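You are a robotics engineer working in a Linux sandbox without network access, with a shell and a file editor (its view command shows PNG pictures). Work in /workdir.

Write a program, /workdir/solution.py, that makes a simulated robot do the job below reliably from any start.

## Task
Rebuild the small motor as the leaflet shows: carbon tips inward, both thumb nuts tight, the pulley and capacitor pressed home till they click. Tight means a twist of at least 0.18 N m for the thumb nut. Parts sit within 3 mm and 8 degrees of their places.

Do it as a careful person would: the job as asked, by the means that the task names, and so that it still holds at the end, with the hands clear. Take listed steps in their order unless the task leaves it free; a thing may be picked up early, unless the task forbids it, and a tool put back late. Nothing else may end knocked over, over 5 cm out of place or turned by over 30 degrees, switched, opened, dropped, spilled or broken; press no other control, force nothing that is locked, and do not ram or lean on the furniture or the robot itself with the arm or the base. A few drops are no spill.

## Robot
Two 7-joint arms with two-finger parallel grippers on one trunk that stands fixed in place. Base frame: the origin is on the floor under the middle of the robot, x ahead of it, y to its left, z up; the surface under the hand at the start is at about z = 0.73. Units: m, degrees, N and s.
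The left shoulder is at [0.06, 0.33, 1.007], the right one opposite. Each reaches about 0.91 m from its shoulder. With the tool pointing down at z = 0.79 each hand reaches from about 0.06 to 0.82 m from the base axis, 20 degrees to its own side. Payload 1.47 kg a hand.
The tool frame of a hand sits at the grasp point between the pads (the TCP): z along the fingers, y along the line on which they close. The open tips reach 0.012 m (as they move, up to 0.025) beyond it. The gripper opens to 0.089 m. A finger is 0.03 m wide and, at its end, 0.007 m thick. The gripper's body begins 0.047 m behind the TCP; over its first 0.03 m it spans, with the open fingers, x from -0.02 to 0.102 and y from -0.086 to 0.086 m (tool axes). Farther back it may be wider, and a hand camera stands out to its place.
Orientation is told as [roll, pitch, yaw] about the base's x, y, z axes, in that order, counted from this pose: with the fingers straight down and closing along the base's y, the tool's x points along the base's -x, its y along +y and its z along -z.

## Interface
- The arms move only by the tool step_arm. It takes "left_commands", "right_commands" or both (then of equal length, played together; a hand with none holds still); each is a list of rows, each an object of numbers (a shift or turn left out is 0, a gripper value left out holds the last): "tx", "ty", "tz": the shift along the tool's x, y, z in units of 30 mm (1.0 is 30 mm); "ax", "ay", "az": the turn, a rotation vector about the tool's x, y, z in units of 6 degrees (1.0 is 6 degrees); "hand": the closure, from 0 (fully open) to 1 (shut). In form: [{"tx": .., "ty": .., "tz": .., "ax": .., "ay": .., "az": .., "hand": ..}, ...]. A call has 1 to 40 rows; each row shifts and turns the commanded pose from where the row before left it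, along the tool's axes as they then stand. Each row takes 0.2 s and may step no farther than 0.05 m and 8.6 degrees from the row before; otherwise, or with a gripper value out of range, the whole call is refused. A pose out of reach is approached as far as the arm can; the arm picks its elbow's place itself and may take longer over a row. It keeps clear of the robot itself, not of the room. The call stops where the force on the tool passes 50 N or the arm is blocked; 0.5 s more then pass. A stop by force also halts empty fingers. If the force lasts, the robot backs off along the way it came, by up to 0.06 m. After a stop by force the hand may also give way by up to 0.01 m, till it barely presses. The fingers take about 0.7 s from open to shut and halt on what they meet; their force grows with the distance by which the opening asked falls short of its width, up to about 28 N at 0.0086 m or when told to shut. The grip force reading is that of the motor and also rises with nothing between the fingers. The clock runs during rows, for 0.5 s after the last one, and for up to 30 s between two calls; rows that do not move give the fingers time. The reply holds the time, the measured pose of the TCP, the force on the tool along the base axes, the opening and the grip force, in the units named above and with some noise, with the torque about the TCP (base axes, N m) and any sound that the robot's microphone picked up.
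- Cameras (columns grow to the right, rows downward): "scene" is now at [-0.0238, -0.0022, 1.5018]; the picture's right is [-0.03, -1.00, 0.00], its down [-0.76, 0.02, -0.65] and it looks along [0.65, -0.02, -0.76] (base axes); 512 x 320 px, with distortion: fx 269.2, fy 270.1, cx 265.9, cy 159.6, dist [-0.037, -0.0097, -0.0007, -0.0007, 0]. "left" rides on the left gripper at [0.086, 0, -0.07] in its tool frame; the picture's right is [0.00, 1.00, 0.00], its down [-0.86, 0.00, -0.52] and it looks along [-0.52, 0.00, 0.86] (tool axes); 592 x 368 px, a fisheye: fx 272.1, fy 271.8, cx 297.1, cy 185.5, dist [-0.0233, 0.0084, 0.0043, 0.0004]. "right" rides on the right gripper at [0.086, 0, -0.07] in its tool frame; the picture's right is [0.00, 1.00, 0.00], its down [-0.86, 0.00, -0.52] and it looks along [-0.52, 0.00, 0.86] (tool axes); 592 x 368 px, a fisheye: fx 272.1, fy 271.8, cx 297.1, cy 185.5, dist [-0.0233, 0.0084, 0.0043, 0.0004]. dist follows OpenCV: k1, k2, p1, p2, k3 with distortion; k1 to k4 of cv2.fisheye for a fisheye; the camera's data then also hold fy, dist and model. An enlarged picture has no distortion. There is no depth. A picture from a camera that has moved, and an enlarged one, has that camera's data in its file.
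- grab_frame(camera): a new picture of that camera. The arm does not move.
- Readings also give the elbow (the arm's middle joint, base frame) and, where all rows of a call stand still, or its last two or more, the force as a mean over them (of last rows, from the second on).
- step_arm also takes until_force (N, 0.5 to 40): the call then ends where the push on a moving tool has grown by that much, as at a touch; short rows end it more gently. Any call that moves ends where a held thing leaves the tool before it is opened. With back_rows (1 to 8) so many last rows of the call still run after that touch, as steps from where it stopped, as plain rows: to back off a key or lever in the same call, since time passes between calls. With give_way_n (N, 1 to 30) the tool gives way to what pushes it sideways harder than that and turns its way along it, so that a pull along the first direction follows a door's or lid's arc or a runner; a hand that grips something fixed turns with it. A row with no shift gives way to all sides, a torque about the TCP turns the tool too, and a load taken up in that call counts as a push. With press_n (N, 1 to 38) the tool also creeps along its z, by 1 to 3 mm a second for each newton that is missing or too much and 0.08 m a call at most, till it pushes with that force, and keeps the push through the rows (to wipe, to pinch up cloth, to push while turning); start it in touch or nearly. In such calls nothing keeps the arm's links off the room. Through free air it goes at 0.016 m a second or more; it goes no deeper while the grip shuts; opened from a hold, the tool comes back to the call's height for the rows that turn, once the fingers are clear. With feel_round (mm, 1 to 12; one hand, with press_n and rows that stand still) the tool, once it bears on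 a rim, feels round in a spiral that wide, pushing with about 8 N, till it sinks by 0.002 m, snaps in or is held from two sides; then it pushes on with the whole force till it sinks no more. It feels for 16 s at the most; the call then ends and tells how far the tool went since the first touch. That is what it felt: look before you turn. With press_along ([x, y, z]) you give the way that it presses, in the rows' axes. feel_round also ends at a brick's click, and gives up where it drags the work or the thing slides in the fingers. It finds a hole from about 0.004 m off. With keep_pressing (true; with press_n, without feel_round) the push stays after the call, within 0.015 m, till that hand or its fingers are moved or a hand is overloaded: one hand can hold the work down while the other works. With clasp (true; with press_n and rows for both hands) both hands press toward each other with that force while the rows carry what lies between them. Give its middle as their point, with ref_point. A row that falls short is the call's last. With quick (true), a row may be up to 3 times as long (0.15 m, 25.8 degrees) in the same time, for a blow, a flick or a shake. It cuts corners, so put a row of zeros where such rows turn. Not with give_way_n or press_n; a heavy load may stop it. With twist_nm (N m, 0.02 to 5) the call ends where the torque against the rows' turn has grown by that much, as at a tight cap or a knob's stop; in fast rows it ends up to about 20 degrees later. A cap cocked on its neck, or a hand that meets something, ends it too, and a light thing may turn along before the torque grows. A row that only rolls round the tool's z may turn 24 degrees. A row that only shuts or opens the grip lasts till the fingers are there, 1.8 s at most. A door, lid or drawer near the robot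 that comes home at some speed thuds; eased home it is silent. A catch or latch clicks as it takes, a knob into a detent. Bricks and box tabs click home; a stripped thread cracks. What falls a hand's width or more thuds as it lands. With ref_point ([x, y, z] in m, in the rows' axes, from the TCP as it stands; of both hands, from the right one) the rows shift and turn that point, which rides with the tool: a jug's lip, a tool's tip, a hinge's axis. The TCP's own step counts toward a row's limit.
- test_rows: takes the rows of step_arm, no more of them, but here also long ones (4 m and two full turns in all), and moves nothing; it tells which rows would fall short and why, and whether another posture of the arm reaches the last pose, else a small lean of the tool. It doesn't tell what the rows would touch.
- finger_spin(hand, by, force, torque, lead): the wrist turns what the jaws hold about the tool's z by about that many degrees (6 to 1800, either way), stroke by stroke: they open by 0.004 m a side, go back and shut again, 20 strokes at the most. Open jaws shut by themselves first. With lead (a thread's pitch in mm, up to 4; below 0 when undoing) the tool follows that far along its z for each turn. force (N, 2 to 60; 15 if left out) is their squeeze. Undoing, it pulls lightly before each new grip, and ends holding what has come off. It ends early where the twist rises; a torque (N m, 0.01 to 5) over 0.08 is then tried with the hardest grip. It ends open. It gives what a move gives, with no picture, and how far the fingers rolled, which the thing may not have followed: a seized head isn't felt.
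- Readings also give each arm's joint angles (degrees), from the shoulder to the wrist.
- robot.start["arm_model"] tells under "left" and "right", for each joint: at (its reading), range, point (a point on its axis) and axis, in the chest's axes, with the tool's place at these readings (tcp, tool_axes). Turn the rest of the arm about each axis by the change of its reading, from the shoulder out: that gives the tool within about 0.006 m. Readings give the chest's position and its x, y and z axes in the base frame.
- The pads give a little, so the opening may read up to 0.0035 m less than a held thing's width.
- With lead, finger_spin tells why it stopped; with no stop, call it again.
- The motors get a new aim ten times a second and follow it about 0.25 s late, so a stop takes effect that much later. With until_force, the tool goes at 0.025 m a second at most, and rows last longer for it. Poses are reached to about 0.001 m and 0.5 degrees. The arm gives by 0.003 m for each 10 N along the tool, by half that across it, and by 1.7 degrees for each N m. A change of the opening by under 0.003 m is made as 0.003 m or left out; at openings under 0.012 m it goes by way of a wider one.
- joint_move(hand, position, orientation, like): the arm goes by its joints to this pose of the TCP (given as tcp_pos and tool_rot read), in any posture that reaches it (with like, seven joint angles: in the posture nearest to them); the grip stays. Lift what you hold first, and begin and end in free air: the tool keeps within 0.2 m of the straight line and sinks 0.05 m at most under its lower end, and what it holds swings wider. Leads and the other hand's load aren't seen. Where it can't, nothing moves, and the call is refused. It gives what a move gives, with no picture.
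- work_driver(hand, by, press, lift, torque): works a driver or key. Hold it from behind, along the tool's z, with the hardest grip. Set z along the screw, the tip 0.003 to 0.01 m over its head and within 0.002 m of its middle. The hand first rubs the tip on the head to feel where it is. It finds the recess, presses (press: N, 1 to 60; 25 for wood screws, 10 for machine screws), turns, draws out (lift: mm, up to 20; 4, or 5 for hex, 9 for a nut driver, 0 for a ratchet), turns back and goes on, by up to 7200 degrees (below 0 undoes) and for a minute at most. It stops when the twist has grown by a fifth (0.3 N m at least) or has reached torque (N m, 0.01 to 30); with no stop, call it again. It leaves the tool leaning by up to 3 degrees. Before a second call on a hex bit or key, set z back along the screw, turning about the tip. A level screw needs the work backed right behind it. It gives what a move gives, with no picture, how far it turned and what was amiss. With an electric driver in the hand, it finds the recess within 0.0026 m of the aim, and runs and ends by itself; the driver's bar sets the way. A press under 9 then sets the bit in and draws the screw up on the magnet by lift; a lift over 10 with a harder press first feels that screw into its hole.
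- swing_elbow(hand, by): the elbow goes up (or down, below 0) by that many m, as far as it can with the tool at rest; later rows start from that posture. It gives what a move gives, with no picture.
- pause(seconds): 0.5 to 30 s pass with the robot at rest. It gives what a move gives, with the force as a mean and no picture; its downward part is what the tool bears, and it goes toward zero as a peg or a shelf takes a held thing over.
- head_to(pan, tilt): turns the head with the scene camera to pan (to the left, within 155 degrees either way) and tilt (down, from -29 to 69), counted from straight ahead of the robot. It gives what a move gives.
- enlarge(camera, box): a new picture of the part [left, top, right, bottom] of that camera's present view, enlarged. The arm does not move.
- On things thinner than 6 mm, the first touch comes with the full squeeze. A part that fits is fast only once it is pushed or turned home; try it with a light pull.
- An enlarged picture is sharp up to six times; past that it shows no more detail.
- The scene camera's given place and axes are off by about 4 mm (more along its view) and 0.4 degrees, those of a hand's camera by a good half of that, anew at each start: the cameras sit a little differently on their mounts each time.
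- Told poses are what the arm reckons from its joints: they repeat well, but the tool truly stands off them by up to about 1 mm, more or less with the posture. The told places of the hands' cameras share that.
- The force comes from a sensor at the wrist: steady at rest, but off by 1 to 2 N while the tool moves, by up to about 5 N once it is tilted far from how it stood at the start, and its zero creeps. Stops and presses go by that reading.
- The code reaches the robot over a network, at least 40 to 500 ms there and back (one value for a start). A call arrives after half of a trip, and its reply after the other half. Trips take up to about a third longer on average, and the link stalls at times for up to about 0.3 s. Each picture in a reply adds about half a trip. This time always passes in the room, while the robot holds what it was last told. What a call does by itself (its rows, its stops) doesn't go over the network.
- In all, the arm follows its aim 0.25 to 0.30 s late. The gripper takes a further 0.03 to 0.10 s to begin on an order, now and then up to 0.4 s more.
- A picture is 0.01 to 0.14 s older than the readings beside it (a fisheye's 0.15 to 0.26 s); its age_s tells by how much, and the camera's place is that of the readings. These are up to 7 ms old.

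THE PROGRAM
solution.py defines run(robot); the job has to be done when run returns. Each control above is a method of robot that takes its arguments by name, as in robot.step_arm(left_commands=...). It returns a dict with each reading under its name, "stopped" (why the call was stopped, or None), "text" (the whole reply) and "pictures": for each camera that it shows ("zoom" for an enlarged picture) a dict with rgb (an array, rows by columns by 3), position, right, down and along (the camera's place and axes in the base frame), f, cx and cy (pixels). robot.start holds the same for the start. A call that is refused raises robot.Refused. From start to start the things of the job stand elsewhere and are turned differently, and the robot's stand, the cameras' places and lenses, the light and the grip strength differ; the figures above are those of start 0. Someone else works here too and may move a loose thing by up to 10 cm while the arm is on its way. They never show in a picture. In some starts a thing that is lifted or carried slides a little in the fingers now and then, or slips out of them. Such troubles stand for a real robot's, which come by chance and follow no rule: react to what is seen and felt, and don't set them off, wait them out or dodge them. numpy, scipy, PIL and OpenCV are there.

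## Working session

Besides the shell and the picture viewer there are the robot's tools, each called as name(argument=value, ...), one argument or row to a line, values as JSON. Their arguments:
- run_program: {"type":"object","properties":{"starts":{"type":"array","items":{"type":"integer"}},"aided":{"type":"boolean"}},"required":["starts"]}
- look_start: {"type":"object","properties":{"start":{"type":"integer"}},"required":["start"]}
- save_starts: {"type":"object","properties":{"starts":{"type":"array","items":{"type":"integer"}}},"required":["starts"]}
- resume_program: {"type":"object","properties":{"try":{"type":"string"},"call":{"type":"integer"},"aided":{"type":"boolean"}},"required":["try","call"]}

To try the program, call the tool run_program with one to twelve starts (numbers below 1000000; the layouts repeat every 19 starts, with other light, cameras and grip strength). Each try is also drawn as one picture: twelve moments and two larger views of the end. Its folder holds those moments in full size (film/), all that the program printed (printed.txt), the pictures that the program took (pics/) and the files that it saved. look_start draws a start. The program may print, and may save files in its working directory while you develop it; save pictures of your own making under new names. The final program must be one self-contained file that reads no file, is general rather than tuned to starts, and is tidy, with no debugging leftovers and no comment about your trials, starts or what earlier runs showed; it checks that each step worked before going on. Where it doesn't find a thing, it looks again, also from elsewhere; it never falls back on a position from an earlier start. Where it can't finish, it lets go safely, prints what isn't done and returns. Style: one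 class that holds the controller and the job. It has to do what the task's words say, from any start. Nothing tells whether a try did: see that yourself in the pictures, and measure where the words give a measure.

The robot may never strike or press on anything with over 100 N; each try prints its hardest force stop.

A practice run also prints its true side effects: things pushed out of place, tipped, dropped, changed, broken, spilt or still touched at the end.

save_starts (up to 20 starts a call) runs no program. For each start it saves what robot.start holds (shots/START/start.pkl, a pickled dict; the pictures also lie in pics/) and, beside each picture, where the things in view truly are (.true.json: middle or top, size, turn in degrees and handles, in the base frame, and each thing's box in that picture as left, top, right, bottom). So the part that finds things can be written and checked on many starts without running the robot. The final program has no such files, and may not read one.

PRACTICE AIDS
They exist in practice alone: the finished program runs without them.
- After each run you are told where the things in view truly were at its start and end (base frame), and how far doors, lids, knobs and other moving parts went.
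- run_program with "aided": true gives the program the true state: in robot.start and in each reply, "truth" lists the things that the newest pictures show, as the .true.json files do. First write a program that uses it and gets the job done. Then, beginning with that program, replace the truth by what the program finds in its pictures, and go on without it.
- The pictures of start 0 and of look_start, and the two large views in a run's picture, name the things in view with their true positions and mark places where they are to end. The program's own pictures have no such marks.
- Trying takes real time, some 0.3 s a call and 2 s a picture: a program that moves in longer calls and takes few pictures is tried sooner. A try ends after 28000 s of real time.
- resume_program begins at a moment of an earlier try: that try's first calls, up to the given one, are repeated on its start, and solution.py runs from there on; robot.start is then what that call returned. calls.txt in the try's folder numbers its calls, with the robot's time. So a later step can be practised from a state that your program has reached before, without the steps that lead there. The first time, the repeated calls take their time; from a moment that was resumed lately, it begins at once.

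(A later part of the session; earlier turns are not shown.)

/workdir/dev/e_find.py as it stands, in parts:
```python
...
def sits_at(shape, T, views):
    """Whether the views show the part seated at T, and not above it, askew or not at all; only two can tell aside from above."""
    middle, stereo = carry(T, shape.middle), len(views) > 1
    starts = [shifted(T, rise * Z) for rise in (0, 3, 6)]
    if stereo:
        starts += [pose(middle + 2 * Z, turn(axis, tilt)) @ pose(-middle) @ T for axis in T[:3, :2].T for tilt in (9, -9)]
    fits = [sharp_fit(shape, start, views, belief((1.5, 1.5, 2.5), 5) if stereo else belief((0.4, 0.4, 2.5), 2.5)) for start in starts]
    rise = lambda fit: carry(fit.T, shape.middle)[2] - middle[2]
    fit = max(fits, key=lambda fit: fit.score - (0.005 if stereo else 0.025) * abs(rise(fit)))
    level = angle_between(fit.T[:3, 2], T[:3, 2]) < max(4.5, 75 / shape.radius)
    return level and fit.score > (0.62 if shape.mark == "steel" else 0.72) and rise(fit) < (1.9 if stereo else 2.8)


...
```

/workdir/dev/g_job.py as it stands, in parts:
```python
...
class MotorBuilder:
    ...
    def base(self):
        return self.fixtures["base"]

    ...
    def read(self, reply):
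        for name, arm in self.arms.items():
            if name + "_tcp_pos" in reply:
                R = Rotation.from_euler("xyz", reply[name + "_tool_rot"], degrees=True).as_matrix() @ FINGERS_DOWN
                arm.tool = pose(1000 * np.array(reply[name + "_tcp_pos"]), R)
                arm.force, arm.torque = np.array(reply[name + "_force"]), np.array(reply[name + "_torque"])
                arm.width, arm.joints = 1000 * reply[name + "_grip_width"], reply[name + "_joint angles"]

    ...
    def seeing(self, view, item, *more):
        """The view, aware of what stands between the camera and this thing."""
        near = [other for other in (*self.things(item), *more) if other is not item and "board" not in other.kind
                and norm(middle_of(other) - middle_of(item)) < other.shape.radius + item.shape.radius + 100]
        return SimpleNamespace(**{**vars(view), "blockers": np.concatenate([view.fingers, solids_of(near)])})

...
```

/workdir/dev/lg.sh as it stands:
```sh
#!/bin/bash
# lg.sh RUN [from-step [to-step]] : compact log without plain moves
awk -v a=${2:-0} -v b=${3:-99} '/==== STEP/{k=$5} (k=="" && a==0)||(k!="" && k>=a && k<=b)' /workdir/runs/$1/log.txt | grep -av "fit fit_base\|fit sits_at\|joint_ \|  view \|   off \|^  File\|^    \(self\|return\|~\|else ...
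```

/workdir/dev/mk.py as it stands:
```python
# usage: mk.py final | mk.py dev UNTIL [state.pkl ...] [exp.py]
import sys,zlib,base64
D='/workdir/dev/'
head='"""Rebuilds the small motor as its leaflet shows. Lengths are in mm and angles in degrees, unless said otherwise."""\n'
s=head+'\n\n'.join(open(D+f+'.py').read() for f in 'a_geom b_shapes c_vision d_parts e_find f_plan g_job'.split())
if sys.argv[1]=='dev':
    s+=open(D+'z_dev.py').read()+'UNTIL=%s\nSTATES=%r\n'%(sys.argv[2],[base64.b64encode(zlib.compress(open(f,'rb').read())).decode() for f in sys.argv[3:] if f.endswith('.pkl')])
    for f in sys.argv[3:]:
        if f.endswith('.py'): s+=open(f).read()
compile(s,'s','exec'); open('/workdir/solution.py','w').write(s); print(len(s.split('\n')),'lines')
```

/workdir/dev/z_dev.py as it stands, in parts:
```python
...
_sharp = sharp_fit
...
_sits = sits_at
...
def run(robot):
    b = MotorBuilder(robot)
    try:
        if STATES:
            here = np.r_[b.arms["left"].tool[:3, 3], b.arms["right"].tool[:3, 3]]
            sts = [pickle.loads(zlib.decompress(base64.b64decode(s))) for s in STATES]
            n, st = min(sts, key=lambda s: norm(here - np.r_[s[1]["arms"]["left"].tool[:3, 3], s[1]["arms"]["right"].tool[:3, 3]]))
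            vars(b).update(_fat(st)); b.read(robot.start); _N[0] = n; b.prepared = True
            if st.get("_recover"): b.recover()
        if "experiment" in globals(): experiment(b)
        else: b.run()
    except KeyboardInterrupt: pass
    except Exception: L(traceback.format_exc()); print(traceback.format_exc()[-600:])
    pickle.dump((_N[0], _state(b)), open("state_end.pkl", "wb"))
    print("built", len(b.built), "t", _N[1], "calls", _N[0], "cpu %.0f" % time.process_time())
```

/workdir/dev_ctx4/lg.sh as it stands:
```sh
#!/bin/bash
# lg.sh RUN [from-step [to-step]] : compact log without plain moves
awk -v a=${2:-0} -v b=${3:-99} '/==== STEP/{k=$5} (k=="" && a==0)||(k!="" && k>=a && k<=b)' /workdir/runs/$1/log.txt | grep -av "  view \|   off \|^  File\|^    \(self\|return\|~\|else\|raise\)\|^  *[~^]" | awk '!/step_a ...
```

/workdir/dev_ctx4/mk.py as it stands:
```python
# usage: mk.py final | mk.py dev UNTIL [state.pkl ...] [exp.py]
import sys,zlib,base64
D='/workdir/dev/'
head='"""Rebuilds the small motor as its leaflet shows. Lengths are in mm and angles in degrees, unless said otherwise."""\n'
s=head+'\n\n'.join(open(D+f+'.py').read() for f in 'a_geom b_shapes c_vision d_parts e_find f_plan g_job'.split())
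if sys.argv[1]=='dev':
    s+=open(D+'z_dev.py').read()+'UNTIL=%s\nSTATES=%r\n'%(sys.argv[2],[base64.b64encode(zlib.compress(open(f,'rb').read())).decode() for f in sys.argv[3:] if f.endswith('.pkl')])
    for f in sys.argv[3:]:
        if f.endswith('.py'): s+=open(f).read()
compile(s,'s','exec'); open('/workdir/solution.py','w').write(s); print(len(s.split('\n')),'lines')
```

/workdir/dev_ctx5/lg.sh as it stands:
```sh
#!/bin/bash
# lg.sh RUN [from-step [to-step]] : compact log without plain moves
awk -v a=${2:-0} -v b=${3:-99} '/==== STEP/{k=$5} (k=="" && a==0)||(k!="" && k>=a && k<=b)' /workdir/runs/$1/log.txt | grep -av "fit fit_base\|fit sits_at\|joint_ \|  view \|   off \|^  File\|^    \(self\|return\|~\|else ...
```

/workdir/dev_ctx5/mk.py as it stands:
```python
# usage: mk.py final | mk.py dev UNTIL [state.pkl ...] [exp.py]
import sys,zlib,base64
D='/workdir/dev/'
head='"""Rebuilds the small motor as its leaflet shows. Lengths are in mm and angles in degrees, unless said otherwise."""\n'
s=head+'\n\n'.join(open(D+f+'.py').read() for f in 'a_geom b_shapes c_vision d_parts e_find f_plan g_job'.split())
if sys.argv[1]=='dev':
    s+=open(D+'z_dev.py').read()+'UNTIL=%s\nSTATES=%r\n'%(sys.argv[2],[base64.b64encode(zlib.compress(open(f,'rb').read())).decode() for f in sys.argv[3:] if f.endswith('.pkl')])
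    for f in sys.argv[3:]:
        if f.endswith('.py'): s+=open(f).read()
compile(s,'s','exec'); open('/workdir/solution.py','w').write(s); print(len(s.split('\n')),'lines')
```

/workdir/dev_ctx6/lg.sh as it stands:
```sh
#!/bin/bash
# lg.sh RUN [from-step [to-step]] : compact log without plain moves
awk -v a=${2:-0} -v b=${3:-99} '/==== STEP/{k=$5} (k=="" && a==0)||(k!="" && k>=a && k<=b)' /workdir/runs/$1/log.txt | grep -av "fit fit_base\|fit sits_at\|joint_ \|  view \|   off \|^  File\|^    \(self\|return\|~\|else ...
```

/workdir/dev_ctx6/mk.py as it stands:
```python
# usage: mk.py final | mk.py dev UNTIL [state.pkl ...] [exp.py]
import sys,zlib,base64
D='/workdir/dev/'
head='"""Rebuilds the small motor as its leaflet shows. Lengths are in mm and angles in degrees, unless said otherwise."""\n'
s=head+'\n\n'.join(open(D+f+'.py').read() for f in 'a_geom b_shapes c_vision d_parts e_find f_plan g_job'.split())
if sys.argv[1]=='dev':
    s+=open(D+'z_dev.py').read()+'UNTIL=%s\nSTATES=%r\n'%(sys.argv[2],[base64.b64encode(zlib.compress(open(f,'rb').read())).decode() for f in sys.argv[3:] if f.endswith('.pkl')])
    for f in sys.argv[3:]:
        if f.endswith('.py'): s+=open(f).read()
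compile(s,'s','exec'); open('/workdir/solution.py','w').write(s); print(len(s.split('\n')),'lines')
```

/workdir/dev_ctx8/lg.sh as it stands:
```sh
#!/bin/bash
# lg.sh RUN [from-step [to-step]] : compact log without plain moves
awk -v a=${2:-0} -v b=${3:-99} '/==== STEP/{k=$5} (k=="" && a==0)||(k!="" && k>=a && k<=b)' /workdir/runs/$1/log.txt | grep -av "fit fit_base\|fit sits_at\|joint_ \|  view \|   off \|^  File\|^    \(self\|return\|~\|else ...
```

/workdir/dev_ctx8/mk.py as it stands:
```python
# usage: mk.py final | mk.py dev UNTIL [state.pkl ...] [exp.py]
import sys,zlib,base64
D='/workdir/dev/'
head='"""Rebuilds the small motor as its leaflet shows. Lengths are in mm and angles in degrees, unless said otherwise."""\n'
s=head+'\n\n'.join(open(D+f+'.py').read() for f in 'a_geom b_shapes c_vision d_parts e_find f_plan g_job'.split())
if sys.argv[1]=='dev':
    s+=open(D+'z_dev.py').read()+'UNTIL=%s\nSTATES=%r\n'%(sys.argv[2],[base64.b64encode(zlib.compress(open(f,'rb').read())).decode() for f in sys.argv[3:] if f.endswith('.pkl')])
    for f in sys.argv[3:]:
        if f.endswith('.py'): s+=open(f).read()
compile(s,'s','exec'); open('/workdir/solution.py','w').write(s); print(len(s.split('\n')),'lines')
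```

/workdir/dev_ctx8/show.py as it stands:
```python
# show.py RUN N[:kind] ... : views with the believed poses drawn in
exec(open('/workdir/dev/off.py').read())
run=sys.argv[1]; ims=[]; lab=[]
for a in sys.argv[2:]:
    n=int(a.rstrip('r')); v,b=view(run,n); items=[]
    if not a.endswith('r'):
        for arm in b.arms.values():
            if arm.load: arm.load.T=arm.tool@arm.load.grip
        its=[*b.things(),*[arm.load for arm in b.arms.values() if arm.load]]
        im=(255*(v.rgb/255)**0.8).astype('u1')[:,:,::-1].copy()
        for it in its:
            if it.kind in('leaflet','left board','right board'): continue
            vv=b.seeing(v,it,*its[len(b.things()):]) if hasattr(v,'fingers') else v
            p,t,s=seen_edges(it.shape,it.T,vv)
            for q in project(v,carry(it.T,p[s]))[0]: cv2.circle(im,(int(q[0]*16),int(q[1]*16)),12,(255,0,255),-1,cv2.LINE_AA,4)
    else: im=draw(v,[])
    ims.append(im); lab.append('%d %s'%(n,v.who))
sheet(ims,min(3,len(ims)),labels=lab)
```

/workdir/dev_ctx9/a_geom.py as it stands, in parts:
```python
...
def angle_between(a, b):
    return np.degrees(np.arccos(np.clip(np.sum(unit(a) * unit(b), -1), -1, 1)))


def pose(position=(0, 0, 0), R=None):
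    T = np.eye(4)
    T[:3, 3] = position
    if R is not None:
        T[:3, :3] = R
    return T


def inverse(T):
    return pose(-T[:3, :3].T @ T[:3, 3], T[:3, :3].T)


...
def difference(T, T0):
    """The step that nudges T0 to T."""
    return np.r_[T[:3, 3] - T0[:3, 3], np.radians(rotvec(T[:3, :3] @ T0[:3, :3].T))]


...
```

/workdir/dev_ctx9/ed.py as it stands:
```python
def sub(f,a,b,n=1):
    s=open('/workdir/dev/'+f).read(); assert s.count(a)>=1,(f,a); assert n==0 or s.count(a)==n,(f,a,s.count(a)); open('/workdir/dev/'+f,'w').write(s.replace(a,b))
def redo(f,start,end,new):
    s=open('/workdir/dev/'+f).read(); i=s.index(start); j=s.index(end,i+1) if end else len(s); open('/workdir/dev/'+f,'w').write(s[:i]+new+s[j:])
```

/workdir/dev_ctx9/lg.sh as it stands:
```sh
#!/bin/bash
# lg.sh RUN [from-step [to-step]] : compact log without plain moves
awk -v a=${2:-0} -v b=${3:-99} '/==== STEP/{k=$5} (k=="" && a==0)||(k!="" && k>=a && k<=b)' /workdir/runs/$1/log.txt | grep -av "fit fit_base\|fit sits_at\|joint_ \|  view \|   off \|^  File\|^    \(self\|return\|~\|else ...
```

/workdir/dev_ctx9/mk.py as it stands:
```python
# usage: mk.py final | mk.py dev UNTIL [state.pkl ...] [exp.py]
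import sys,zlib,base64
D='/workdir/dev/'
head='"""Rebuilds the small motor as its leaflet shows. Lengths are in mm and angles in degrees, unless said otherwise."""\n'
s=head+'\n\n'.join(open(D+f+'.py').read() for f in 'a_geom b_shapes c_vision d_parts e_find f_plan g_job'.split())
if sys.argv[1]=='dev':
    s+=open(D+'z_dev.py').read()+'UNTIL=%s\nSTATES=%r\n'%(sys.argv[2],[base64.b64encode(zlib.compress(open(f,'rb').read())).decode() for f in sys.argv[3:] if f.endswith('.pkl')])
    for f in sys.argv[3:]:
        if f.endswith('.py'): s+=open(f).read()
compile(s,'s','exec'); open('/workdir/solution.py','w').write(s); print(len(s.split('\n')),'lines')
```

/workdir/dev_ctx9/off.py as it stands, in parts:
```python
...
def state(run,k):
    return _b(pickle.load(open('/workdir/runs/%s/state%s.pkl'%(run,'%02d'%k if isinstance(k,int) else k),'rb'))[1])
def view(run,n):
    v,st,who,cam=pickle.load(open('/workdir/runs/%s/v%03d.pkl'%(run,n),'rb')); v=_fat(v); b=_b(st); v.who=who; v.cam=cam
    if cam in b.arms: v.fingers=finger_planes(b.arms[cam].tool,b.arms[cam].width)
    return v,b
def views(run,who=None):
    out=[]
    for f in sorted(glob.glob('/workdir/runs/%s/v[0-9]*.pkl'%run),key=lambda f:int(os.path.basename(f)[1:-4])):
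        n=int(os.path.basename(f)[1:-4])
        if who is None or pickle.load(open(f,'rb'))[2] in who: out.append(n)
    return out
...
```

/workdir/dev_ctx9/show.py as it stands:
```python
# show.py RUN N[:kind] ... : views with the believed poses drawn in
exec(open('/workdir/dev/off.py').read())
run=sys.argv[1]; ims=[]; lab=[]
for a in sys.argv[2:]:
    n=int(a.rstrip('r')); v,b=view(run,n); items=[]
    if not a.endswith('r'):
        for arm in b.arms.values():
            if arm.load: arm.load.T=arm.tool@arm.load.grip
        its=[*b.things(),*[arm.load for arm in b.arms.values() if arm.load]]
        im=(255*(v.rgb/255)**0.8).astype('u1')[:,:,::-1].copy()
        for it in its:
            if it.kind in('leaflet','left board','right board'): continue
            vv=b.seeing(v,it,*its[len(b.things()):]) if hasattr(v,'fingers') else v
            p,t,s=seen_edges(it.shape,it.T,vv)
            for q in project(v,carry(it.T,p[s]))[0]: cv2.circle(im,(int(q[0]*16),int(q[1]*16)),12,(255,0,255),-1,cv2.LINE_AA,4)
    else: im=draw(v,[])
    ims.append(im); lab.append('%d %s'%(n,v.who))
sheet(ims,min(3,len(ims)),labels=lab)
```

```bash
cd /workdir; cat > /tmp/t6.py <<'E'
exec(open('/workdir/dev/off.py').read())
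import re
FITS=[]
def sharp_fit(*a,**k):
    f=_sharp(*a,**k); FITS.append(f); return f
for r in sorted(os.path.basename(p) for p in glob.glob('/workdir/runs/0[23]*_start*')):
    if r<'021': continue
    try: log=open(f'/workdir/runs/{r}/log.txt',errors='ignore').read()
    except Exception: continue
    m=re.search(r'==== STEP 4 sleeve call (\d+)',log)
    if not m or '==== STEP 3' not in log or r<'022': continue
    n=int(m.group(1)); ns=[k for k in views(r,['register']) if k<=n][-2:]
    (first,_),(second,_)=view(r,ns[0]),view(r,ns[1]); b=state(r,4)
    before=view(r,ns[1])[1].base.T
    first.T=b.base.T@inverse(before)@first.T
    res=[]
    for h in [i for i in b.built if i.kind=='holder']:
        vs=[b.seeing(v,h) for v in (second,first)]
        FITS.clear(); ok=_sits(h.shape,h.T,vs); f=max(FITS,key=lambda f:f.score); d=difference(f.T@pose(h.shape.middle),h.T@pose(h.shape.middle))
        res.append('%d sup%.2f sc%.2f d%s t%.1f |'%(ok,f.support,f.score,np.round(d[:3],1),angle_between(f.T[:3,2],Z)))
    print(r,*res)
E
python /tmp/t6.py; python dev/show.py 032_start1003 117 119
```

```text
022_start59 1 sup0.93 sc1.17 d[ 0.6 -0.2  0.4] t2.3 | 1 sup0.88 sc1.04 d[ 0.1 -0.1  0.7] t1.5 |
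022_start64 1 sup0.88 sc1.13 d[-0.5  0.   0.4] t3.1 | 1 sup0.86 sc1.06 d[-0.8  0.6  0. ] t2.1 |
024_start76 1 sup0.93 sc1.12 d[ 0.7 -0.4  0. ] t0.7 | 1 sup0.92 sc1.13 d[ 1.1 -0.4  0.1] t0.9 |
024_start79 1 sup0.86 sc1.14 d[0.8 0.1 0.3] t0.9 | 1 sup0.88 sc1.14 d[ 1.1 -0.4 -0. ] t0.3 |
024_start84 1 sup0.87 sc1.09 d[ 0.1 -0.5  0.2] t0.8 | 1 sup0.85 sc1.05 d[0.4 0.1 0.2] t1.6 |
024_start85 1 sup0.94 sc1.13 d[ 0.9 -0.1  0.1] t0.3 | 1 sup0.88 sc1.14 d[ 0.7 -0.5  0. ] t0.3 |
025_start80 1 sup0.86 sc1.12 d[-0.2 -0.9  0. ] t0.2 | 1 sup0.89 sc1.15 d[ 0.2 -0.1 -0.1] t1.3 |
025_start81 1 sup0.88 sc1.14 d[ 0.2 -0.5  0.3] t1.1 | 1 sup0.94 sc1.17 d[ 0.7 -0.2 -0.1] t1.4 |
025_start82 1 sup0.90 sc1.14 d[-0.1  0.5 -0.2] t1.6 | 1 sup0.96 sc1.13 d[-0.6 -0.2 -0. ] t0.6 |
025_start86 1 sup0.86 sc1.10 d[ 0.6 -0.5  0.3] t2.7 | 1 sup0.90 sc1.04 d[ 0.5 -0.6  0.5] t1.1 |
027_start87 1 sup0.94 sc1.14 d[ 0.6  0.4 -0.1] t2.1 | 1 sup0.95 sc1.13 d[0.9 0.2 0.2] t0.8 |
027_start88 1 sup0.92 sc1.17 d[0.5 0.3 0.2] t0.9 | 1 sup0.95 sc1.19 d[0.1 0.1 0. ] t0.5 |
027_start89 1 sup0.94 sc1.19 d[ 0.2  0.4 -0. ] t2.2 | 1 sup0.97 sc1.15 d[0.  1.1 0.3] t1.2 |
027_start92 1 sup0.85 sc1.06 d[-0.3 -0.4 -0.2] t2.0 | 1 sup0.88 sc1.09 d[-0.1 -0.9  0.3] t1.7 |
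028_start78 1 sup0.90 sc1.09 d[-0.3 -0.4  0.5] t3.0 | 1 sup0.88 sc1.01 d[-0.5  0.   0.6] t0.8 |
028_start91 1 sup0.86 sc1.09 d[-0.1  0.1  0.2] t0.5 | 1 sup0.86 sc1.13 d[ 0.4 -0.6 -0.2] t0.8 |
028_start93 1 sup0.96 sc1.15 d[-0.2  0.1  0.1] t0.6 | 1 sup0.93 sc1.17 d[-0.8 -0.5  0. ] t0.7 |
032_start1003 1 sup0.46 sc0.74 d[0.3 1.  0.6] t1.8 | 1 sup0.89 sc1.15 d[ 0.4 -0.  -0.2] t0.9 |
032_start1009 1 sup0.89 sc1.11 d[ 0.6 -0.2  0.4] t3.7 | 1 sup0.81 sc0.98 d[-0.2 -0.7  0.5] t2.3 |
032_start1021 1 sup0.92 sc1.12 d[-0.1  0.1  0.1] t1.1 | 1 sup0.93 sc1.17 d[-0.2 -0.2 -0. ] t0.1 |
```

```bash
cd /workdir; cat > /tmp/t7.py <<'E'
import re,glob,collections,numpy as np
D=collections.defaultdict(list)
for f in sorted(glob.glob('/workdir/runs/0[23]*_start*/log.txt')):
    if f.split('/')[-2]<'022': continue
    cur=[]
    for l in open(f,errors='ignore'):
        m=re.search(r'fit sits_at (\w+) sup([\d.]+) sc([-\d.]+)',l)
        if m: cur.append((float(m.group(3)),float(m.group(2)),m.group(1)))
        m=re.search(r'\[(\d+) .*SITS (\w+) (\d)',l)
        if m and cur:
            b=max(cur); cur=[]; D[(b[2],m.group(3),m.group(2))].append((b[0],b[1],f.split('/')[-2][:3]+'_'+f.split('start')[1].split('/')[0]+':'+m.group(1)))
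for k in sorted(D):
    v=sorted(D[k]); print(k,len(v),'med %.2f'%np.median([x[0] for x in v]), v[:3] if k[2]=='True' else v[-2:])
E
python /tmp/t7.py | cut -c1-200
```

```text
('bearing', '2', 'True') 38 med 1.23 [(1.06, 0.81, '024_76:417'), (1.08, 0.79, '025_80:381'), (1.08, 0.84, '024_85:495')]
('bracket', '1', 'True') 18 med 1.10 [(1.05, 0.78, '027_92:274'), (1.07, 0.79, '032_1003:274'), (1.07, 0.81, '025_80:323')]
('fan', '1', 'True') 18 med 1.13 [(1.1, 0.88, '025_80:290'), (1.11, 0.89, '028_91:290'), (1.11, 0.9, '025_81:243')]
('holder', '1', 'False') 18 med 0.18 [(0.23, 0.28, '032_90:152'), (0.23, 0.3, '032_90:276')]
('holder', '2', 'True') 41 med 1.13 [(0.98, 0.82, '032_1009:148'), (1.01, 0.88, '028_78:138'), (1.03, 0.87, '024_85:101')]
('plate', '1', 'True') 21 med 1.10 [(1.01, 0.88, '028_78:86'), (1.06, 0.94, '025_80:90'), (1.07, 0.89, '022_59:74')]
('rotor', '1', 'False') 1 med 0.67 [(0.67, 0.48, '022_64:239')]
('rotor', '1', 'True') 20 med 0.93 [(0.9, 0.76, '028_93:203'), (0.9, 0.77, '024_84:203'), (0.91, 0.77, '027_92:198')]
('sleeve', '1', 'False') 8 med 1.08 [(1.11, 0.93, '025_82:150'), (1.15, 0.97, '025_80:170')]
('sleeve', '1', 'True') 76 med 1.16 [(1.04, 0.87, '025_81:135'), (1.05, 0.91, '027_89:137'), (1.06, 0.69, '027_92:215')]
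('stator', '1', 'True') 20 med 1.12 [(1.07, 0.89, '024_76:194'), (1.08, 0.9, '027_92:177'), (1.09, 0.92, '027_88:181')]
('washer', '1', 'False') 14 med 0.34 [(1.03, 0.83, '025_80:342'), (1.06, 0.84, '025_82:305')]
('washer', '1', 'True') 36 med 1.04 [(0.76, 0.59, '024_85:471'), (0.91, 0.68, '028_93:325'), (0.94, 0.8, '025_82:325')]
```

```bash
cd /workdir; cat > /tmp/e.py <<'E'
exec(open('/workdir/dev/ed.py').read())
sub('e_find.py','''(0.62 if shape.mark == "steel" else 0.72)''','''(0.62 if shape.mark == "steel" else 0.85 if stereo else 0.75)''')
sub('z_dev.py','b.prepared = True\n','b.prepared = True; b.casts = {c: b.casts.get(c, np.array([-0.16, -0.17, 4.55])) for c in ("scene", "left", "right")}\n')
E
python /tmp/e.py; W=170 dev/lg.sh 032_start1003 13 13 | grep -av "held sup\|follow\|spots" | head -30; W=170 dev/lg.sh 032_start1003 15 15 | grep -av "held sup\|follow\|spots" | tail -18; cat > /tmp/x_h.py <<'E'
def experiment(b):
    h = [i for i in b.built if i.kind == "holder"]
    b.built = [i for i in b.built if i is not h[0]]
    b.run()
E
python dev/mk.py dev 5 runs/032_start1003/state04.pkl /tmp/x_h.py; sed -n 115,121p runs/032_start1003/calls.txt; grep -ac "was refused" runs/032_start1003/log.txt
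```

```text
[292 729] ==== STEP 13 washer call 292 
[294 738] note washer sc1.14 [502. -266.5 751.9] z[-0. 0. 1.] ERR[2. 2.5 3.9] tilt 0.0/0
[296 744] note washer sc1.24 [499.7 -268.9 748. ] z[-0. 0. 1.] ERR[-0.3 0.1 -0. ] tilt 0.0/0
[296 744] plan washer 3.3 right w 20 [0. 0. 21.] yaw-255 lean0 roll-0 c0.7 l0.0 | yaw-90 lean0 roll-0 c2.0 l4.6 
[298 749] step_a r 10 {'until_force': 6} [499.5 -268.6 768.2] F [-0.5 0.4 0. ]  w28.9 
[302 757] sight washer [0.8 -0.4 -0.1] [-0. -0.4 -0. ] ERR[0.4 -2.6 -2.6] tilt 0.4/1
[304 761] step_a r 4 {'until_force': 8} [555.5 -91.5 895.5] F [-0.5 0.4 -0.3]  w18.4 
[306 765] step_a r 9 {'until_force': 6} [556.1 -90.7 885.6] F [-1.8 -0.5 4.6]  w18.4 
[306 765] SHORT 7.5 gate 11.6 end 4.6 dF [-1.3 -0.8 4.8]
[308 767] sight washer [0.5 -0.9 -0. ] [-0.1 -1. -0. ] ERR[-0.7 -1.8 -2.6] tilt 0.4/1
[312 773] step_a r 9 {'until_force': 6} [556.2 -93.1 884.8] F [-2.2 -0.7 3.6]  w18.4 
[312 773] SHORT 6.6 gate 11.6 end 4.6 dF [-1.7 -1. 3.8]
[314 775] sight washer [0.3 -0.6 -0. ] [-0.2 -1.2 -0. ] ERR[0.1 -2.2 -2.4] tilt 0.3/1
[316 779] step_a r 9 {'until_force': 6} [555.8 -89.2 885.5] F [-2. -0.6 4.7]  w18.4 
[316 779] SHORT 7.4 gate 11.6 end 4.6 dF [-1.6 -1. 4.8]
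[318 781] sight washer [0.1 -0.8 -0.1] [-0.1 -1.4 -0. ] ERR[-0.2 -2.1 -2.7] tilt 0.3/1
[322 788] step_a r 9 {'until_force': 6} [557.2 -90.3 885.7] F [-0.7 0.2 0.2]  w18.4 stopped in row 9 (right hand): FORCE
[322 788] SHORT 7.6 gate 11.6 end 4.6 dF [-0.1 -0.2 0.5]
[324 789] sight washer [0.5 -0.7 0. ] [-0.1 -1.6 -0. ] ERR[0.1 -1.7 -1.9] tilt 0.4/1
[326 793] step_a r 9 {'until_force': 6} [555.2 -91.1 885.5] F [-1.1 -0.2 4. ]  w18.4 
[326 793] SHORT 7.3 gate 11.6 end 4.6 dF [-0.5 -0.7 4.2]
[328 795] sight washer [0.4 -0.7 -0. ] [-0.1 -1.7 -0. ] ERR[0.2 -2.6 -3. ] tilt 0.1/1
[332 802] step_a r 9 {'until_force': 6} [556. -94.1 882.2] F [-0.6 0.7 0. ]  w18.4 
[332 802] SHORT 4.0 gate 11.6 end 4.6 dF [0. 0.2 0.3]
[335 804] SITS True 1 ERR[-0.4 0.5 -0.2] tilt 0.1/0
[366 878] sight nut [0.4 -1.1 0.1] [0.3 0.4 -0. ] ERR[125.6 350.8 154.7] tilt 0.7/0
[368 881] step_a r 4 {'until_force': 8} [555.8 -10.2 909.9] F [-0.4 0.4 -0.6]  w24.9 
[370 886] step_a r 13 {'until_force': 6} [555.1 -10.6 899.9] F [-0.2 0.4 -0.1]  w24.9 stopped in row 11 (right hand): FORCE
[370 886] SHORT 5.9 gate 9.6 end -2.0 dF [0.2 0.1 0.5]
[371 903] finger r 0 {'by': 200, 'force': 15, 'torque': 0.3, 'lead': 1.0} [556.2 -9.9 899.3] F [-0.4 0.3 -0.5]  w38.0 fingers rolled: 200.0 strokes: 3 200.0
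[373 906] !!!! SETBACK test: nut left on its thread
[373 906] ==== STEP 15 nut call 373 recover
[380 911] PARTS 2s nut 1.08 [413 -376 747] up1.0; nut 0.72 [682 -13 738] up1.0;
[382 920] locate sc0.08 sup0.00
[382 920] !!!! SETBACK the nut is not where it was
[385 931] ==== STEP 15 nut call 385 
[388 944] note nut sc1.22 [556.5 -10. 874.1] z[-0. 0. 1.] ERR[143.5 367. 127.1] tilt 0.3/0
[390 950] note nut sc1.02 [555.6 -9.1 873.3] z[-0.01 -0.02 1. ] ERR[142.6 367.9 126.3] tilt 1.0/0
[390 950] plan nut 2.3 right w 25.6 [0. 0. 34.] yaw-135 lean1 roll-0 c0.5 l0.0 | yaw-135 lean-0 roll-0 c0.0 l0.0 
[392 955] step_a r 9 {'until_force': 6} [555.3 -9.7 899.9] F [-0.4 0.3 -0.6]  w35.2 
[394 1021] finger r 0 {'by': 1800, 'force': 15, 'torque': 0.3, 'lead': 1.0} [555.6 -10.3 898.8] F [-0.1 0.3 -0.6]  w38.8 fingers rolled: 1100.0 strokes: 7 1100.0
[397 1082] finger r 0 {'by': 1800, 'force': 15, 'torque': 0.3, 'lead': 1.0} [555.5 -10.5 893.1] F [-0.2 0.4 -0.5]  w38.8 fingers rolled: 880.0 strokes: 6 880.0
[402 1111] finger r 0 {'by': 1800, 'force': 15, 'torque': 0.3, 'lead': 1.0} [555.6 -10.1 895.5] F [0.2 0.3 -0.3]  w38.8 fingers rolled: 61.0 strokes: 2 stopped: the twist
2318 lines
115 325.0 s step_arm
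116 327.4 s step_arm
117 327.7 s enlarge
118 330.9 s step_arm
119 331.4 s enlarge
120 338.3 s step_arm
121 338.6 s enlarge
0
```

resume_program(
  try="runs/032_start1003",
  call=119,
  aided=true,
)

```text
start 1003: the program ran to its end; ended at 660 s after 107 calls; force stops 0; side effects: none; picture: runs/033_start1003/film.png
truly, at the start (base frame, m): ball bearing middle [0.418, 0.158, 0.743], turned -161.0 degrees; ball bearing middle [0.45, -0.246, 0.743], turned 95.0 degrees; brush plate middle [0.49, 0.27, 0.751], turned -90.0 degrees; brush holder middle [0.483, 0.053, 0.738], turned -76.0 degrees; brush holder middle [0.436, 0.05, 0.738], turned 3.0 degrees; spacer sleeve middle [0.557, 0.053, 0.745], turned 51.0 degrees; spacer sleeve middle [0.39, 0.223, 0.745], turned 174.0 degrees; spacer sleeve middle [0.443, -0.204, 0.754], turned 123.0 degrees; spacer sleeve middle [0.599, -0.268, 0.754], turned 117.0 degrees; small stator middle [0.763, 0.271, 0.753], turned 151.0 degrees; wound rotor middle [0.671, -0.26, 0.809], turned -66.0 degrees; cooling fan middle [0.629, -0.379, 0.748], turned -94.0 degrees; bearing bracket middle [0.552, -0.338, 0.753], turned -94.0 degrees; washer middle [0.5, -0.269, 0.748], turned -94.0 degrees; washer middle [0.497, -0.319, 0.748], turned -94.0 degrees; thumb nut middle [0.414, -0.376, 0.747], turned -150.0 degrees
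truly, at the end (base frame, m): ball bearing middle [0.418, 0.158, 0.743], turned -161.0 degrees; ball bearing middle [0.555, -0.05, 0.748], turned -172.0 degrees; brush plate middle [0.555, -0.05, 0.764], turned -90.0 degrees; brush holder middle [0.528, -0.05, 0.773], turned 90.0 degrees; brush holder middle [0.582, -0.05, 0.773], turned -90.0 degrees; spacer sleeve middle [0.557, 0.053, 0.745], turned 51.0 degrees; spacer sleeve middle [0.39, 0.223, 0.745], turned 174.0 degrees; spacer sleeve middle [0.555, -0.011, 0.78], turned 170.0 degrees; spacer sleeve middle [0.599, -0.268, 0.754], turned 117.0 degrees; small stator middle [0.763, 0.271, 0.753], turned 151.0 degrees; wound rotor middle [0.671, -0.26, 0.809], turned -66.0 degrees; cooling fan middle [0.629, -0.379, 0.748], turned -94.0 degrees; bearing bracket middle [0.552, -0.338, 0.753], turned -94.0 degrees; washer middle [0.5, -0.269, 0.748], turned -94.0 degrees; washer middle [0.497, -0.319, 0.748], turned -94.0 degrees; thumb nut middle [0.414, -0.376, 0.747], turned -150.0 degrees
[119] no holder is to be seen
[129] the holder is not where it was
[163] the right hand was stopped: stopped in row 4 (right hand): the held thing left the tool; the commanded pose is now the measured one
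built 5 t 659.9 calls 226 cpu 86
```

```bash
cd /workdir; W=175 dev/lg.sh 033_start1003 | grep -av "held sup\|follow\|spots" | head -50
```

```text
[119 0] ==== STEP 3 holder call 119 
[119 0] !!!! SETBACK no holder is to be seen
[119 0] ==== STEP 3 holder call 119 recover
[127 337] PARTS 8s holder 0.76 [613 -50 736] up-0.0;
[129 352] locate sc0.51 sup0.50
[129 352] !!!! SETBACK the holder is not where it was
[132 363] SITS False 1 ERR[0.5 -3.4 -0.3] tilt 0.1/66
[132 363] ==== STEP 3 holder call 132 
[135 376] note holder sc1.11 [582.1 -45.4 773.9] z[0.01 0.91 0.42] ERR[0.1 0.6 -0.1] tilt 65.3/66
[137 395] note holder sc1.23 [582.1 -45.7 774.3] z[0.01 0.92 0.39] ERR[0.1 0.3 0.3] tilt 67.3/66
[140 410] note holder sc1.22 [582.8 -46.3 773.9] z[0.01 0.92 0.4 ] ERR[0.8 -0.3 -0.1] tilt 66.7/66
[143 425] note holder sc1.25 [582. -46. 773.8] z[0.01 0.92 0.4 ] ERR[-0. 0. -0.2] tilt 66.4/66
[143 425] plan holder 20.9 right w 30.2 [-22. 3. 26.] yaw-91 lean9 roll-0 c0.7 l0.0 | yaw-135 lean75 roll0 c16.3 l9.9 STAGE
[145 430] step_a r 9 {'until_force': 6} [582.6 -38.5 800.8] F [-0.9 0.1 -0.3]  w39.1 
[148 441] step_a r 16 {'until_force': 4} [543.5 -547.6 764. ] F [-2.2 1. 0.1]  w30.4 
[153 455] note holder sc1.20 [550.9 -538.3 735.9] z[-0.72 -0.69 -0. ] ERR[-0.1 0.7 -0.1] tilt 90.0/90
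[159 474] note holder sc1.18 [550.8 -538.6 735.9] z[-0.72 -0.69 0. ] ERR[-0.2 0.4 -0.1] tilt 90.0/90
[159 474] plan holder 14.0 right w 14.5 [21. 23. 7.] yaw-226 lean60 roll0 c2.1 l0.0 | yaw-135 lean-30 roll0 c10.0 l0.0 STAGE
[161 479] step_a r 9 {'until_force': 6} [538. -524. 757.1] F [-0.2 0.6 0.7]  w23.6 
[163 482] step_a r 31 [538.7 -523.4 898.4] F [-0.3 0.3 0.9]  w5.1 stopped in row 4 (right hand): the held thing left the tool; the commanded pose is now the measured one
[163 482] !!!! SETBACK the right hand was stopped: stopped in row 4 (right hand): the held thing left the tool; the commanded pose is now the measured one
[163 482] ==== STEP 3 holder call 163 recover
[171 490] PARTS 12s holder 0.91 [541 -529 736] up-0.1;
[171 490] ==== STEP 3 holder call 171 
[173 508] note holder sc1.01 [542.4 -529.7 735.9] z[-0.75 -0.66 0. ] ERR[-0.6 0.3 -0.1] tilt 90.0/90
[175 532] note holder sc1.21 [541.8 -529.4 735.9] z[-0.74 -0.67 0. ] ERR[-1.2 0.6 -0.1] tilt 90.0/90
[175 532] plan holder 15.7 right w 30.2 [21. 3. 26.] yaw-138 lean60 roll-0 c1.5 l0.0 | yaw-90 lean-30 roll0 c9.9 l4.0 STAGE
[177 537] step_a r 9 {'until_force': 6} [529.1 -541.7 757. ] F [-1.9 0.6 0.2]  w39.1 
[184 559] step_a r 16 {'until_force': 4} [413.6 -49.7 759.2] F [0.2 0.2 0.5]  w30.4 stopped in row 16 (right hand): FORCE
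[188 567] note holder sc1.06 [412.6 -68.9 738.3] z[-0. -0. 1.] ERR[-0.4 1.1 0.3] tilt 0.0/0
[190 577] note holder sc1.20 [412.7 -69.2 738.3] z[-0. -0. 1.] ERR[-0.3 0.8 0.3] tilt 0.0/0
[190 577] plan holder 1.0 right w 12 [0. -10. 32.] yaw-180 lean0 roll-0 c0.0 l0.0 | yaw-180 lean-0 roll-0 c0.2 l0.0 
[192 582] step_a r 9 {'until_force': 6} [426.3 -69.6 761.3] F [-0.4 0.3 -0.3]  w21.3 
[196 586] sight holder [-0.2 -1.2 -0.1] [-0.7 -0.2 0.1] ERR[-1.1 1. 0.4] tilt 0.7/0
[198 594] step_a r 21 {'until_force': 8} [595.9 -51.9 806.3] F [-0.6 0.6 -0.3]  w12.0 
[202 600] step_a r 8 {'until_force': 6} [595.7 -50.9 796.9] F [-0.2 0.5 0.4]  w12.0 stopped in row 8 (right hand): FORCE
[202 600] SHORT 0.1 gate 4.0 end -2.0 dF [0.4 0.2 0.8]
[207 608] SITS True 2 ERR[-0.3 1.1 0.6] tilt 0.1/0
[207 608] SITS True 2 ERR[-0.5 1.1 0.6] tilt 0.1/0
[207 608] ==== STEP 4 sleeve call 207 
[211 625] note sleeve sc1.20 [444. -202.8 754.1] z[0. 0. -1.] ERR[1. 1.2 0.1] tilt 180.0/0
[213 632] note sleeve sc1.11 [443.8 -203.5 754.1] z[0. 0. -1.] ERR[0.8 0.5 0.1] tilt 180.0/0
[213 632] plan sleeve 2.0 left w 14 [12. 0. 35.] yaw-255 lean30 roll-0 c0.3 l0.0 | yaw-210 lean30 roll-0 c0.8 l0.0 
[215 638] step_a l 9 {'until_force': 6} [441.7 -192.4 774.3] F [0.5 -0.3 1.7]  w22.4 
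[219 643] sight sleeve [0.5 -0.4 0.2] [0. 0.6 0. ] ERR[0.3 0.5 0.3] tilt 179.4/0
[223 656] step_a l 31 {'until_force': 6} [545.2 -4.6 800.1] F [0. 0.4 1.6]  w13.1 stopped in row 31 (left hand): FORCE
[223 656] SHORT 0.2 gate 103.6 end -2.0 dF [-0.1 0.4 1. ]
[226 660] SITS True 1 ERR[0.8 1.5 -0.2] tilt 180.0/0
[226 660] ==== STEP 5 sleeve call 226 
```

```bash
cd /workdir; python dev/mk.py dev 19; mkdir -p dev_ctx10; cp dev/*.py dev_ctx10/
```

```text
2314 lines
```

run_program(
  starts=[90,1007,1010,1025],
  aided=true,
)

```text
start 90: the program ran to its end; ended at 2257 s after 678 calls; force stops 0; side effects: none; picture: runs/034_start90/film.png
truly, at the start (base frame, m): ball bearing middle [0.698, 0.216, 0.743], turned 180.0 degrees; ball bearing middle [0.607, -0.176, 0.743], turned -29.0 degrees; brush plate middle [0.587, 0.307, 0.751], turned -90.0 degrees; brush holder middle [0.652, 0.399, 0.738], turned 91.0 degrees; brush holder middle [0.521, 0.21, 0.747], turned 75.0 degrees; spacer sleeve middle [0.504, 0.17, 0.754], turned 146.0 degrees; spacer sleeve middle [0.67, 0.119, 0.754], turned 54.0 degrees; spacer sleeve middle [0.511, -0.2, 0.754], turned -157.0 degrees; spacer sleeve middle [0.562, -0.408, 0.745], turned -163.0 degrees; small stator middle [0.753, 0.428, 0.753], turned -95.0 degrees; wound rotor middle [0.813, -0.271, 0.8], turned 177.0 degrees; cooling fan middle [0.728, -0.332, 0.748], turned -90.0 degrees; bearing bracket middle [0.648, -0.298, 0.753], turned -90.0 degrees; washer middle [0.591, -0.233, 0.748], turned -90.0 degrees; washer middle [0.591, -0.283, 0.748], turned -90.0 degrees; thumb nut middle [0.523, -0.161, 0.747], turned 11.0 degrees
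truly, at the end (base frame, m): ball bearing middle [0.655, 0.0, 0.861], turned 177.0 degrees; ball bearing middle [0.656, 0.0, 0.748], turned -32.0 degrees; brush plate middle [0.655, 0.0, 0.764], turned -90.0 degrees; brush holder middle [0.628, 0.0, 0.773], turned 90.0 degrees; brush holder middle [0.682, -0.001, 0.773], turned -90.0 degrees; spacer sleeve middle [0.655, 0.04, 0.78], turned 101.0 degrees; spacer sleeve middle [0.655, -0.04, 0.78], turned 53.0 degrees; spacer sleeve middle [0.655, 0.04, 0.834], turned -103.0 degrees; spacer sleeve middle [0.654, -0.04, 0.834], turned 165.0 degrees; small stator middle [0.655, 0.0, 0.807], turned 90.0 degrees; wound rotor middle [0.656, 0.0, 0.816], turned -153.0 degrees; cooling fan middle [0.656, 0.0, 0.84], turned -44.0 degrees; bearing bracket middle [0.654, 0.0, 0.855], turned -90.0 degrees; washer middle [0.654, -0.04, 0.858], turned 20.0 degrees; washer middle [0.655, 0.04, 0.858], turned 10.0 degrees; thumb nut middle [0.655, 0.04, 0.867], turned -37.0 degrees
[108] joint_move was refused: it found no way there; nothing moved
[109] joint_move was refused: it found no way there; nothing moved
[454] the pulley does not lie as it did
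[522] the pulley does not go home
[536] the pulley is not where it was
[545] the pulley is not where it was
[555] the pulley is not where it was
[565] the pulley is not where it was
[576] the pulley is not where it was
[589] the pulley is not where it was
[595] the pulley does not lie as it did
[605] the pulley is not where it was
[614] the pulley is not where it was
[624] the pulley is not where it was
[634] the pulley is not where it was
[644] the pulley is not where it was
[658] the pulley is not where it was
[677] the pulley is not where it was
Not done, because the pulley is not where it was. Still to fit: pulley.
built 18 t 2257.2 calls 678 cpu 523

start 1007: the program ran to its end; ended at 1500 s after 481 calls; force stops 0; side effects: none; picture: runs/034_start1007/film.png
truly, at the start (base frame, m): ball bearing middle [0.518, 0.108, 0.734], turned -177.0 degrees; ball bearing middle [0.519, -0.193, 0.745], turned -19.0 degrees; brush plate middle [0.54, 0.32, 0.751], turned -90.0 degrees; brush holder middle [0.453, 0.243, 0.747], turned -115.0 degrees; brush holder middle [0.617, 0.294, 0.747], turned -164.0 degrees; spacer sleeve middle [0.653, 0.414, 0.736], turned 0.0 degrees; spacer sleeve middle [0.469, 0.279, 0.754], turned 172.0 degrees; spacer sleeve middle [0.475, -0.157, 0.754], turned -131.0 degrees; spacer sleeve middle [0.561, -0.147, 0.754], turned -105.0 degrees; small stator middle [0.721, 0.29, 0.762], turned -169.0 degrees; wound rotor middle [0.739, -0.289, 0.8], turned -25.0 degrees; cooling fan middle [0.664, -0.344, 0.748], turned -91.0 degrees; bearing bracket middle [0.563, -0.304, 0.753], turned 91.0 degrees; washer middle [0.529, -0.241, 0.748], turned -91.0 degrees; washer middle [0.528, -0.291, 0.748], turned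 -91.0 degrees; thumb nut middle [0.469, -0.231, 0.747], turned 105.0 degrees
truly, at the end (base frame, m): ball bearing middle [0.605, 0.0, 0.861], turned 120.0 degrees; ball bearing middle [0.605, 0.0, 0.748], turned 48.0 degrees; brush plate middle [0.605, 0.0, 0.764], turned -90.0 degrees; brush holder middle [0.632, 0.0, 0.773], turned -90.0 degrees; brush holder middle [0.579, 0.0, 0.773], turned 90.0 degrees; spacer sleeve middle [0.604, -0.04, 0.834], turned 172.0 degrees; spacer sleeve middle [0.604, -0.04, 0.78], turned 127.0 degrees; spacer sleeve middle [0.605, 0.04, 0.78], turned -113.0 degrees; spacer sleeve middle [0.605, 0.04, 0.834], turned -90.0 degrees; small stator middle [0.605, 0.0, 0.807], turned 90.0 degrees; wound rotor middle [0.605, 0.0, 0.815], turned 5.0 degrees; cooling fan middle [0.605, 0.0, 0.839], turned -30.0 degrees; bearing bracket middle [0.605, 0.0, 0.855], turned -90.0 degrees; washer middle [0.605, 0.04, 0.858], turned 52.0 degrees; washer middle [0.605, -0.04, 0.858], turned -87.0 degrees; thumb nut middle [0.605, -0.04, 0.867], turned 92.0 degrees
[228] joint_move was refused: it found no way there; nothing moved
[229] joint_move was refused: it found no way there; nothing moved
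[277] the fingers did not close on the bracket
[292] the right hand was stopped: stopped in row 7 (right hand): the held thing left the tool; the commanded pose is now the measured one
built 19 t 1499.9 calls 481 cpu 254

start 1010: the program ran to its end; ended at 1429 s after 494 calls; force stops 0; side effects: none; picture: runs/034_start1010/film.png
truly, at the start (base frame, m): ball bearing middle [0.515, 0.069, 0.739], turned -121.0 degrees; ball bearing middle [0.676, -0.244, 0.743], turned -153.0 degrees; brush plate middle [0.59, 0.27, 0.751], turned -90.0 degrees; brush holder middle [0.651, 0.185, 0.747], turned -89.0 degrees; brush holder middle [0.487, 0.215, 0.736], turned -25.0 degrees; spacer sleeve middle [0.519, 0.186, 0.754], turned -3.0 degrees; spacer sleeve middle [0.656, 0.066, 0.745], turned -80.0 degrees; spacer sleeve middle [0.637, -0.298, 0.754], turned 88.0 degrees; spacer sleeve middle [0.512, -0.457, 0.736], turned 1.0 degrees; small stator middle [0.786, 0.325, 0.758], turned 120.0 degrees; wound rotor middle [0.781, -0.452, 0.8], turned -53.0 degrees; cooling fan middle [0.73, -0.385, 0.748], turned -90.0 degrees; bearing bracket middle [0.65, -0.397, 0.751], turned 110.0 degrees; washer middle [0.593, -0.285, 0.748], turned -90.0 degrees; washer middle [0.593, -0.335, 0.748], turned -90.0 degrees; thumb nut middle [0.527, -0.295, 0.747], turned -173.0 degrees
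truly, at the end (base frame, m): ball bearing middle [0.655, -0.05, 0.748], turned -42.0 degrees; ball bearing middle [0.656, -0.05, 0.861], turned 180.0 degrees; brush plate middle [0.655, -0.05, 0.764], turned -90.0 degrees; brush holder middle [0.628, -0.05, 0.773], turned 90.0 degrees; brush holder middle [0.682, -0.05, 0.773], turned -90.0 degrees; spacer sleeve middle [0.655, -0.01, 0.78], turned -71.0 degrees; spacer sleeve middle [0.655, -0.01, 0.834], turned -27.0 degrees; spacer sleeve middle [0.655, -0.09, 0.78], turned 149.0 degrees; spacer sleeve middle [0.655, -0.091, 0.834], turned -172.0 degrees; small stator middle [0.655, -0.05, 0.807], turned 90.0 degrees; wound rotor middle [0.655, -0.05, 0.815], turned -6.0 degrees; cooling fan middle [0.656, -0.05, 0.839], turned -17.0 degrees; bearing bracket middle [0.655, -0.05, 0.855], turned 90.0 degrees; washer middle [0.655, -0.09, 0.858], turned 68.0 degrees; washer middle [0.655, -0.01, 0.858], turned 23.0 degrees; thumb nut middle [0.655, -0.01, 0.867], turned 179.0 degrees
[413] the nut does not lie as it did
[482] the base is not where it was
built 19 t 1428.9 calls 494 cpu 254

start 1025: the program ran to its end; ended at 1610 s after 519 calls; force stops 0; side effects: none; picture: runs/034_start1025/film.png
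truly, at the start (base frame, m): ball bearing middle [0.726, 0.388, 0.743], turned -13.0 degrees; ball bearing middle [0.582, -0.043, 0.743], turned 148.0 degrees; brush plate middle [0.64, 0.47, 0.751], turned -90.0 degrees; brush holder middle [0.63, 0.254, 0.738], turned -154.0 degrees; brush holder middle [0.749, 0.491, 0.747], turned 28.0 degrees; spacer sleeve middle [0.675, 0.263, 0.745], turned 69.0 degrees; spacer sleeve middle [0.582, 0.358, 0.754], turned -46.0 degrees; spacer sleeve middle [0.676, -0.036, 0.754], turned -81.0 degrees; spacer sleeve middle [0.673, 0.026, 0.736], turned -173.0 degrees; small stator middle [0.848, 0.504, 0.759], turned -171.0 degrees; wound rotor middle [0.761, -0.025, 0.809], turned 76.0 degrees; cooling fan middle [0.795, -0.184, 0.748], turned -81.0 degrees; bearing bracket middle [0.695, -0.141, 0.751], turned -102.0 degrees; washer middle [0.644, -0.107, 0.748], turned -81.0 degrees; washer middle [0.652, -0.156, 0.748], turned -81.0 degrees; thumb nut middle [0.599, -0.114, 0.747], turned -81.0 degrees
truly, at the end (base frame, m): ball bearing middle [0.705, 0.15, 0.861], turned -60.0 degrees; ball bearing middle [0.705, 0.15, 0.748], turned 164.0 degrees; brush plate middle [0.705, 0.15, 0.764], turned -90.0 degrees; brush holder middle [0.732, 0.151, 0.773], turned -90.0 degrees; brush holder middle [0.678, 0.15, 0.773], turned 90.0 degrees; spacer sleeve middle [0.705, 0.189, 0.834], turned 124.0 degrees; spacer sleeve middle [0.705, 0.19, 0.78], turned -76.0 degrees; spacer sleeve middle [0.706, 0.11, 0.78], turned -97.0 degrees; spacer sleeve middle [0.706, 0.11, 0.834], turned -37.0 degrees; small stator middle [0.706, 0.15, 0.807], turned 90.0 degrees; wound rotor middle [0.705, 0.15, 0.815], turned 91.0 degrees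; cooling fan middle [0.705, 0.15, 0.839], turned -44.0 degrees; bearing bracket middle [0.705, 0.15, 0.855], turned -90.0 degrees; washer middle [0.705, 0.19, 0.858], turned -83.0 degrees; washer middle [0.705, 0.11, 0.858], turned -69.0 degrees; thumb nut middle [0.705, 0.19, 0.867], turned -128.0 degrees
[69] the plate has slid too far in the fingers
[100] the holder does not lie as it did
built 19 t 1609.6 calls 519 cpu 238
```

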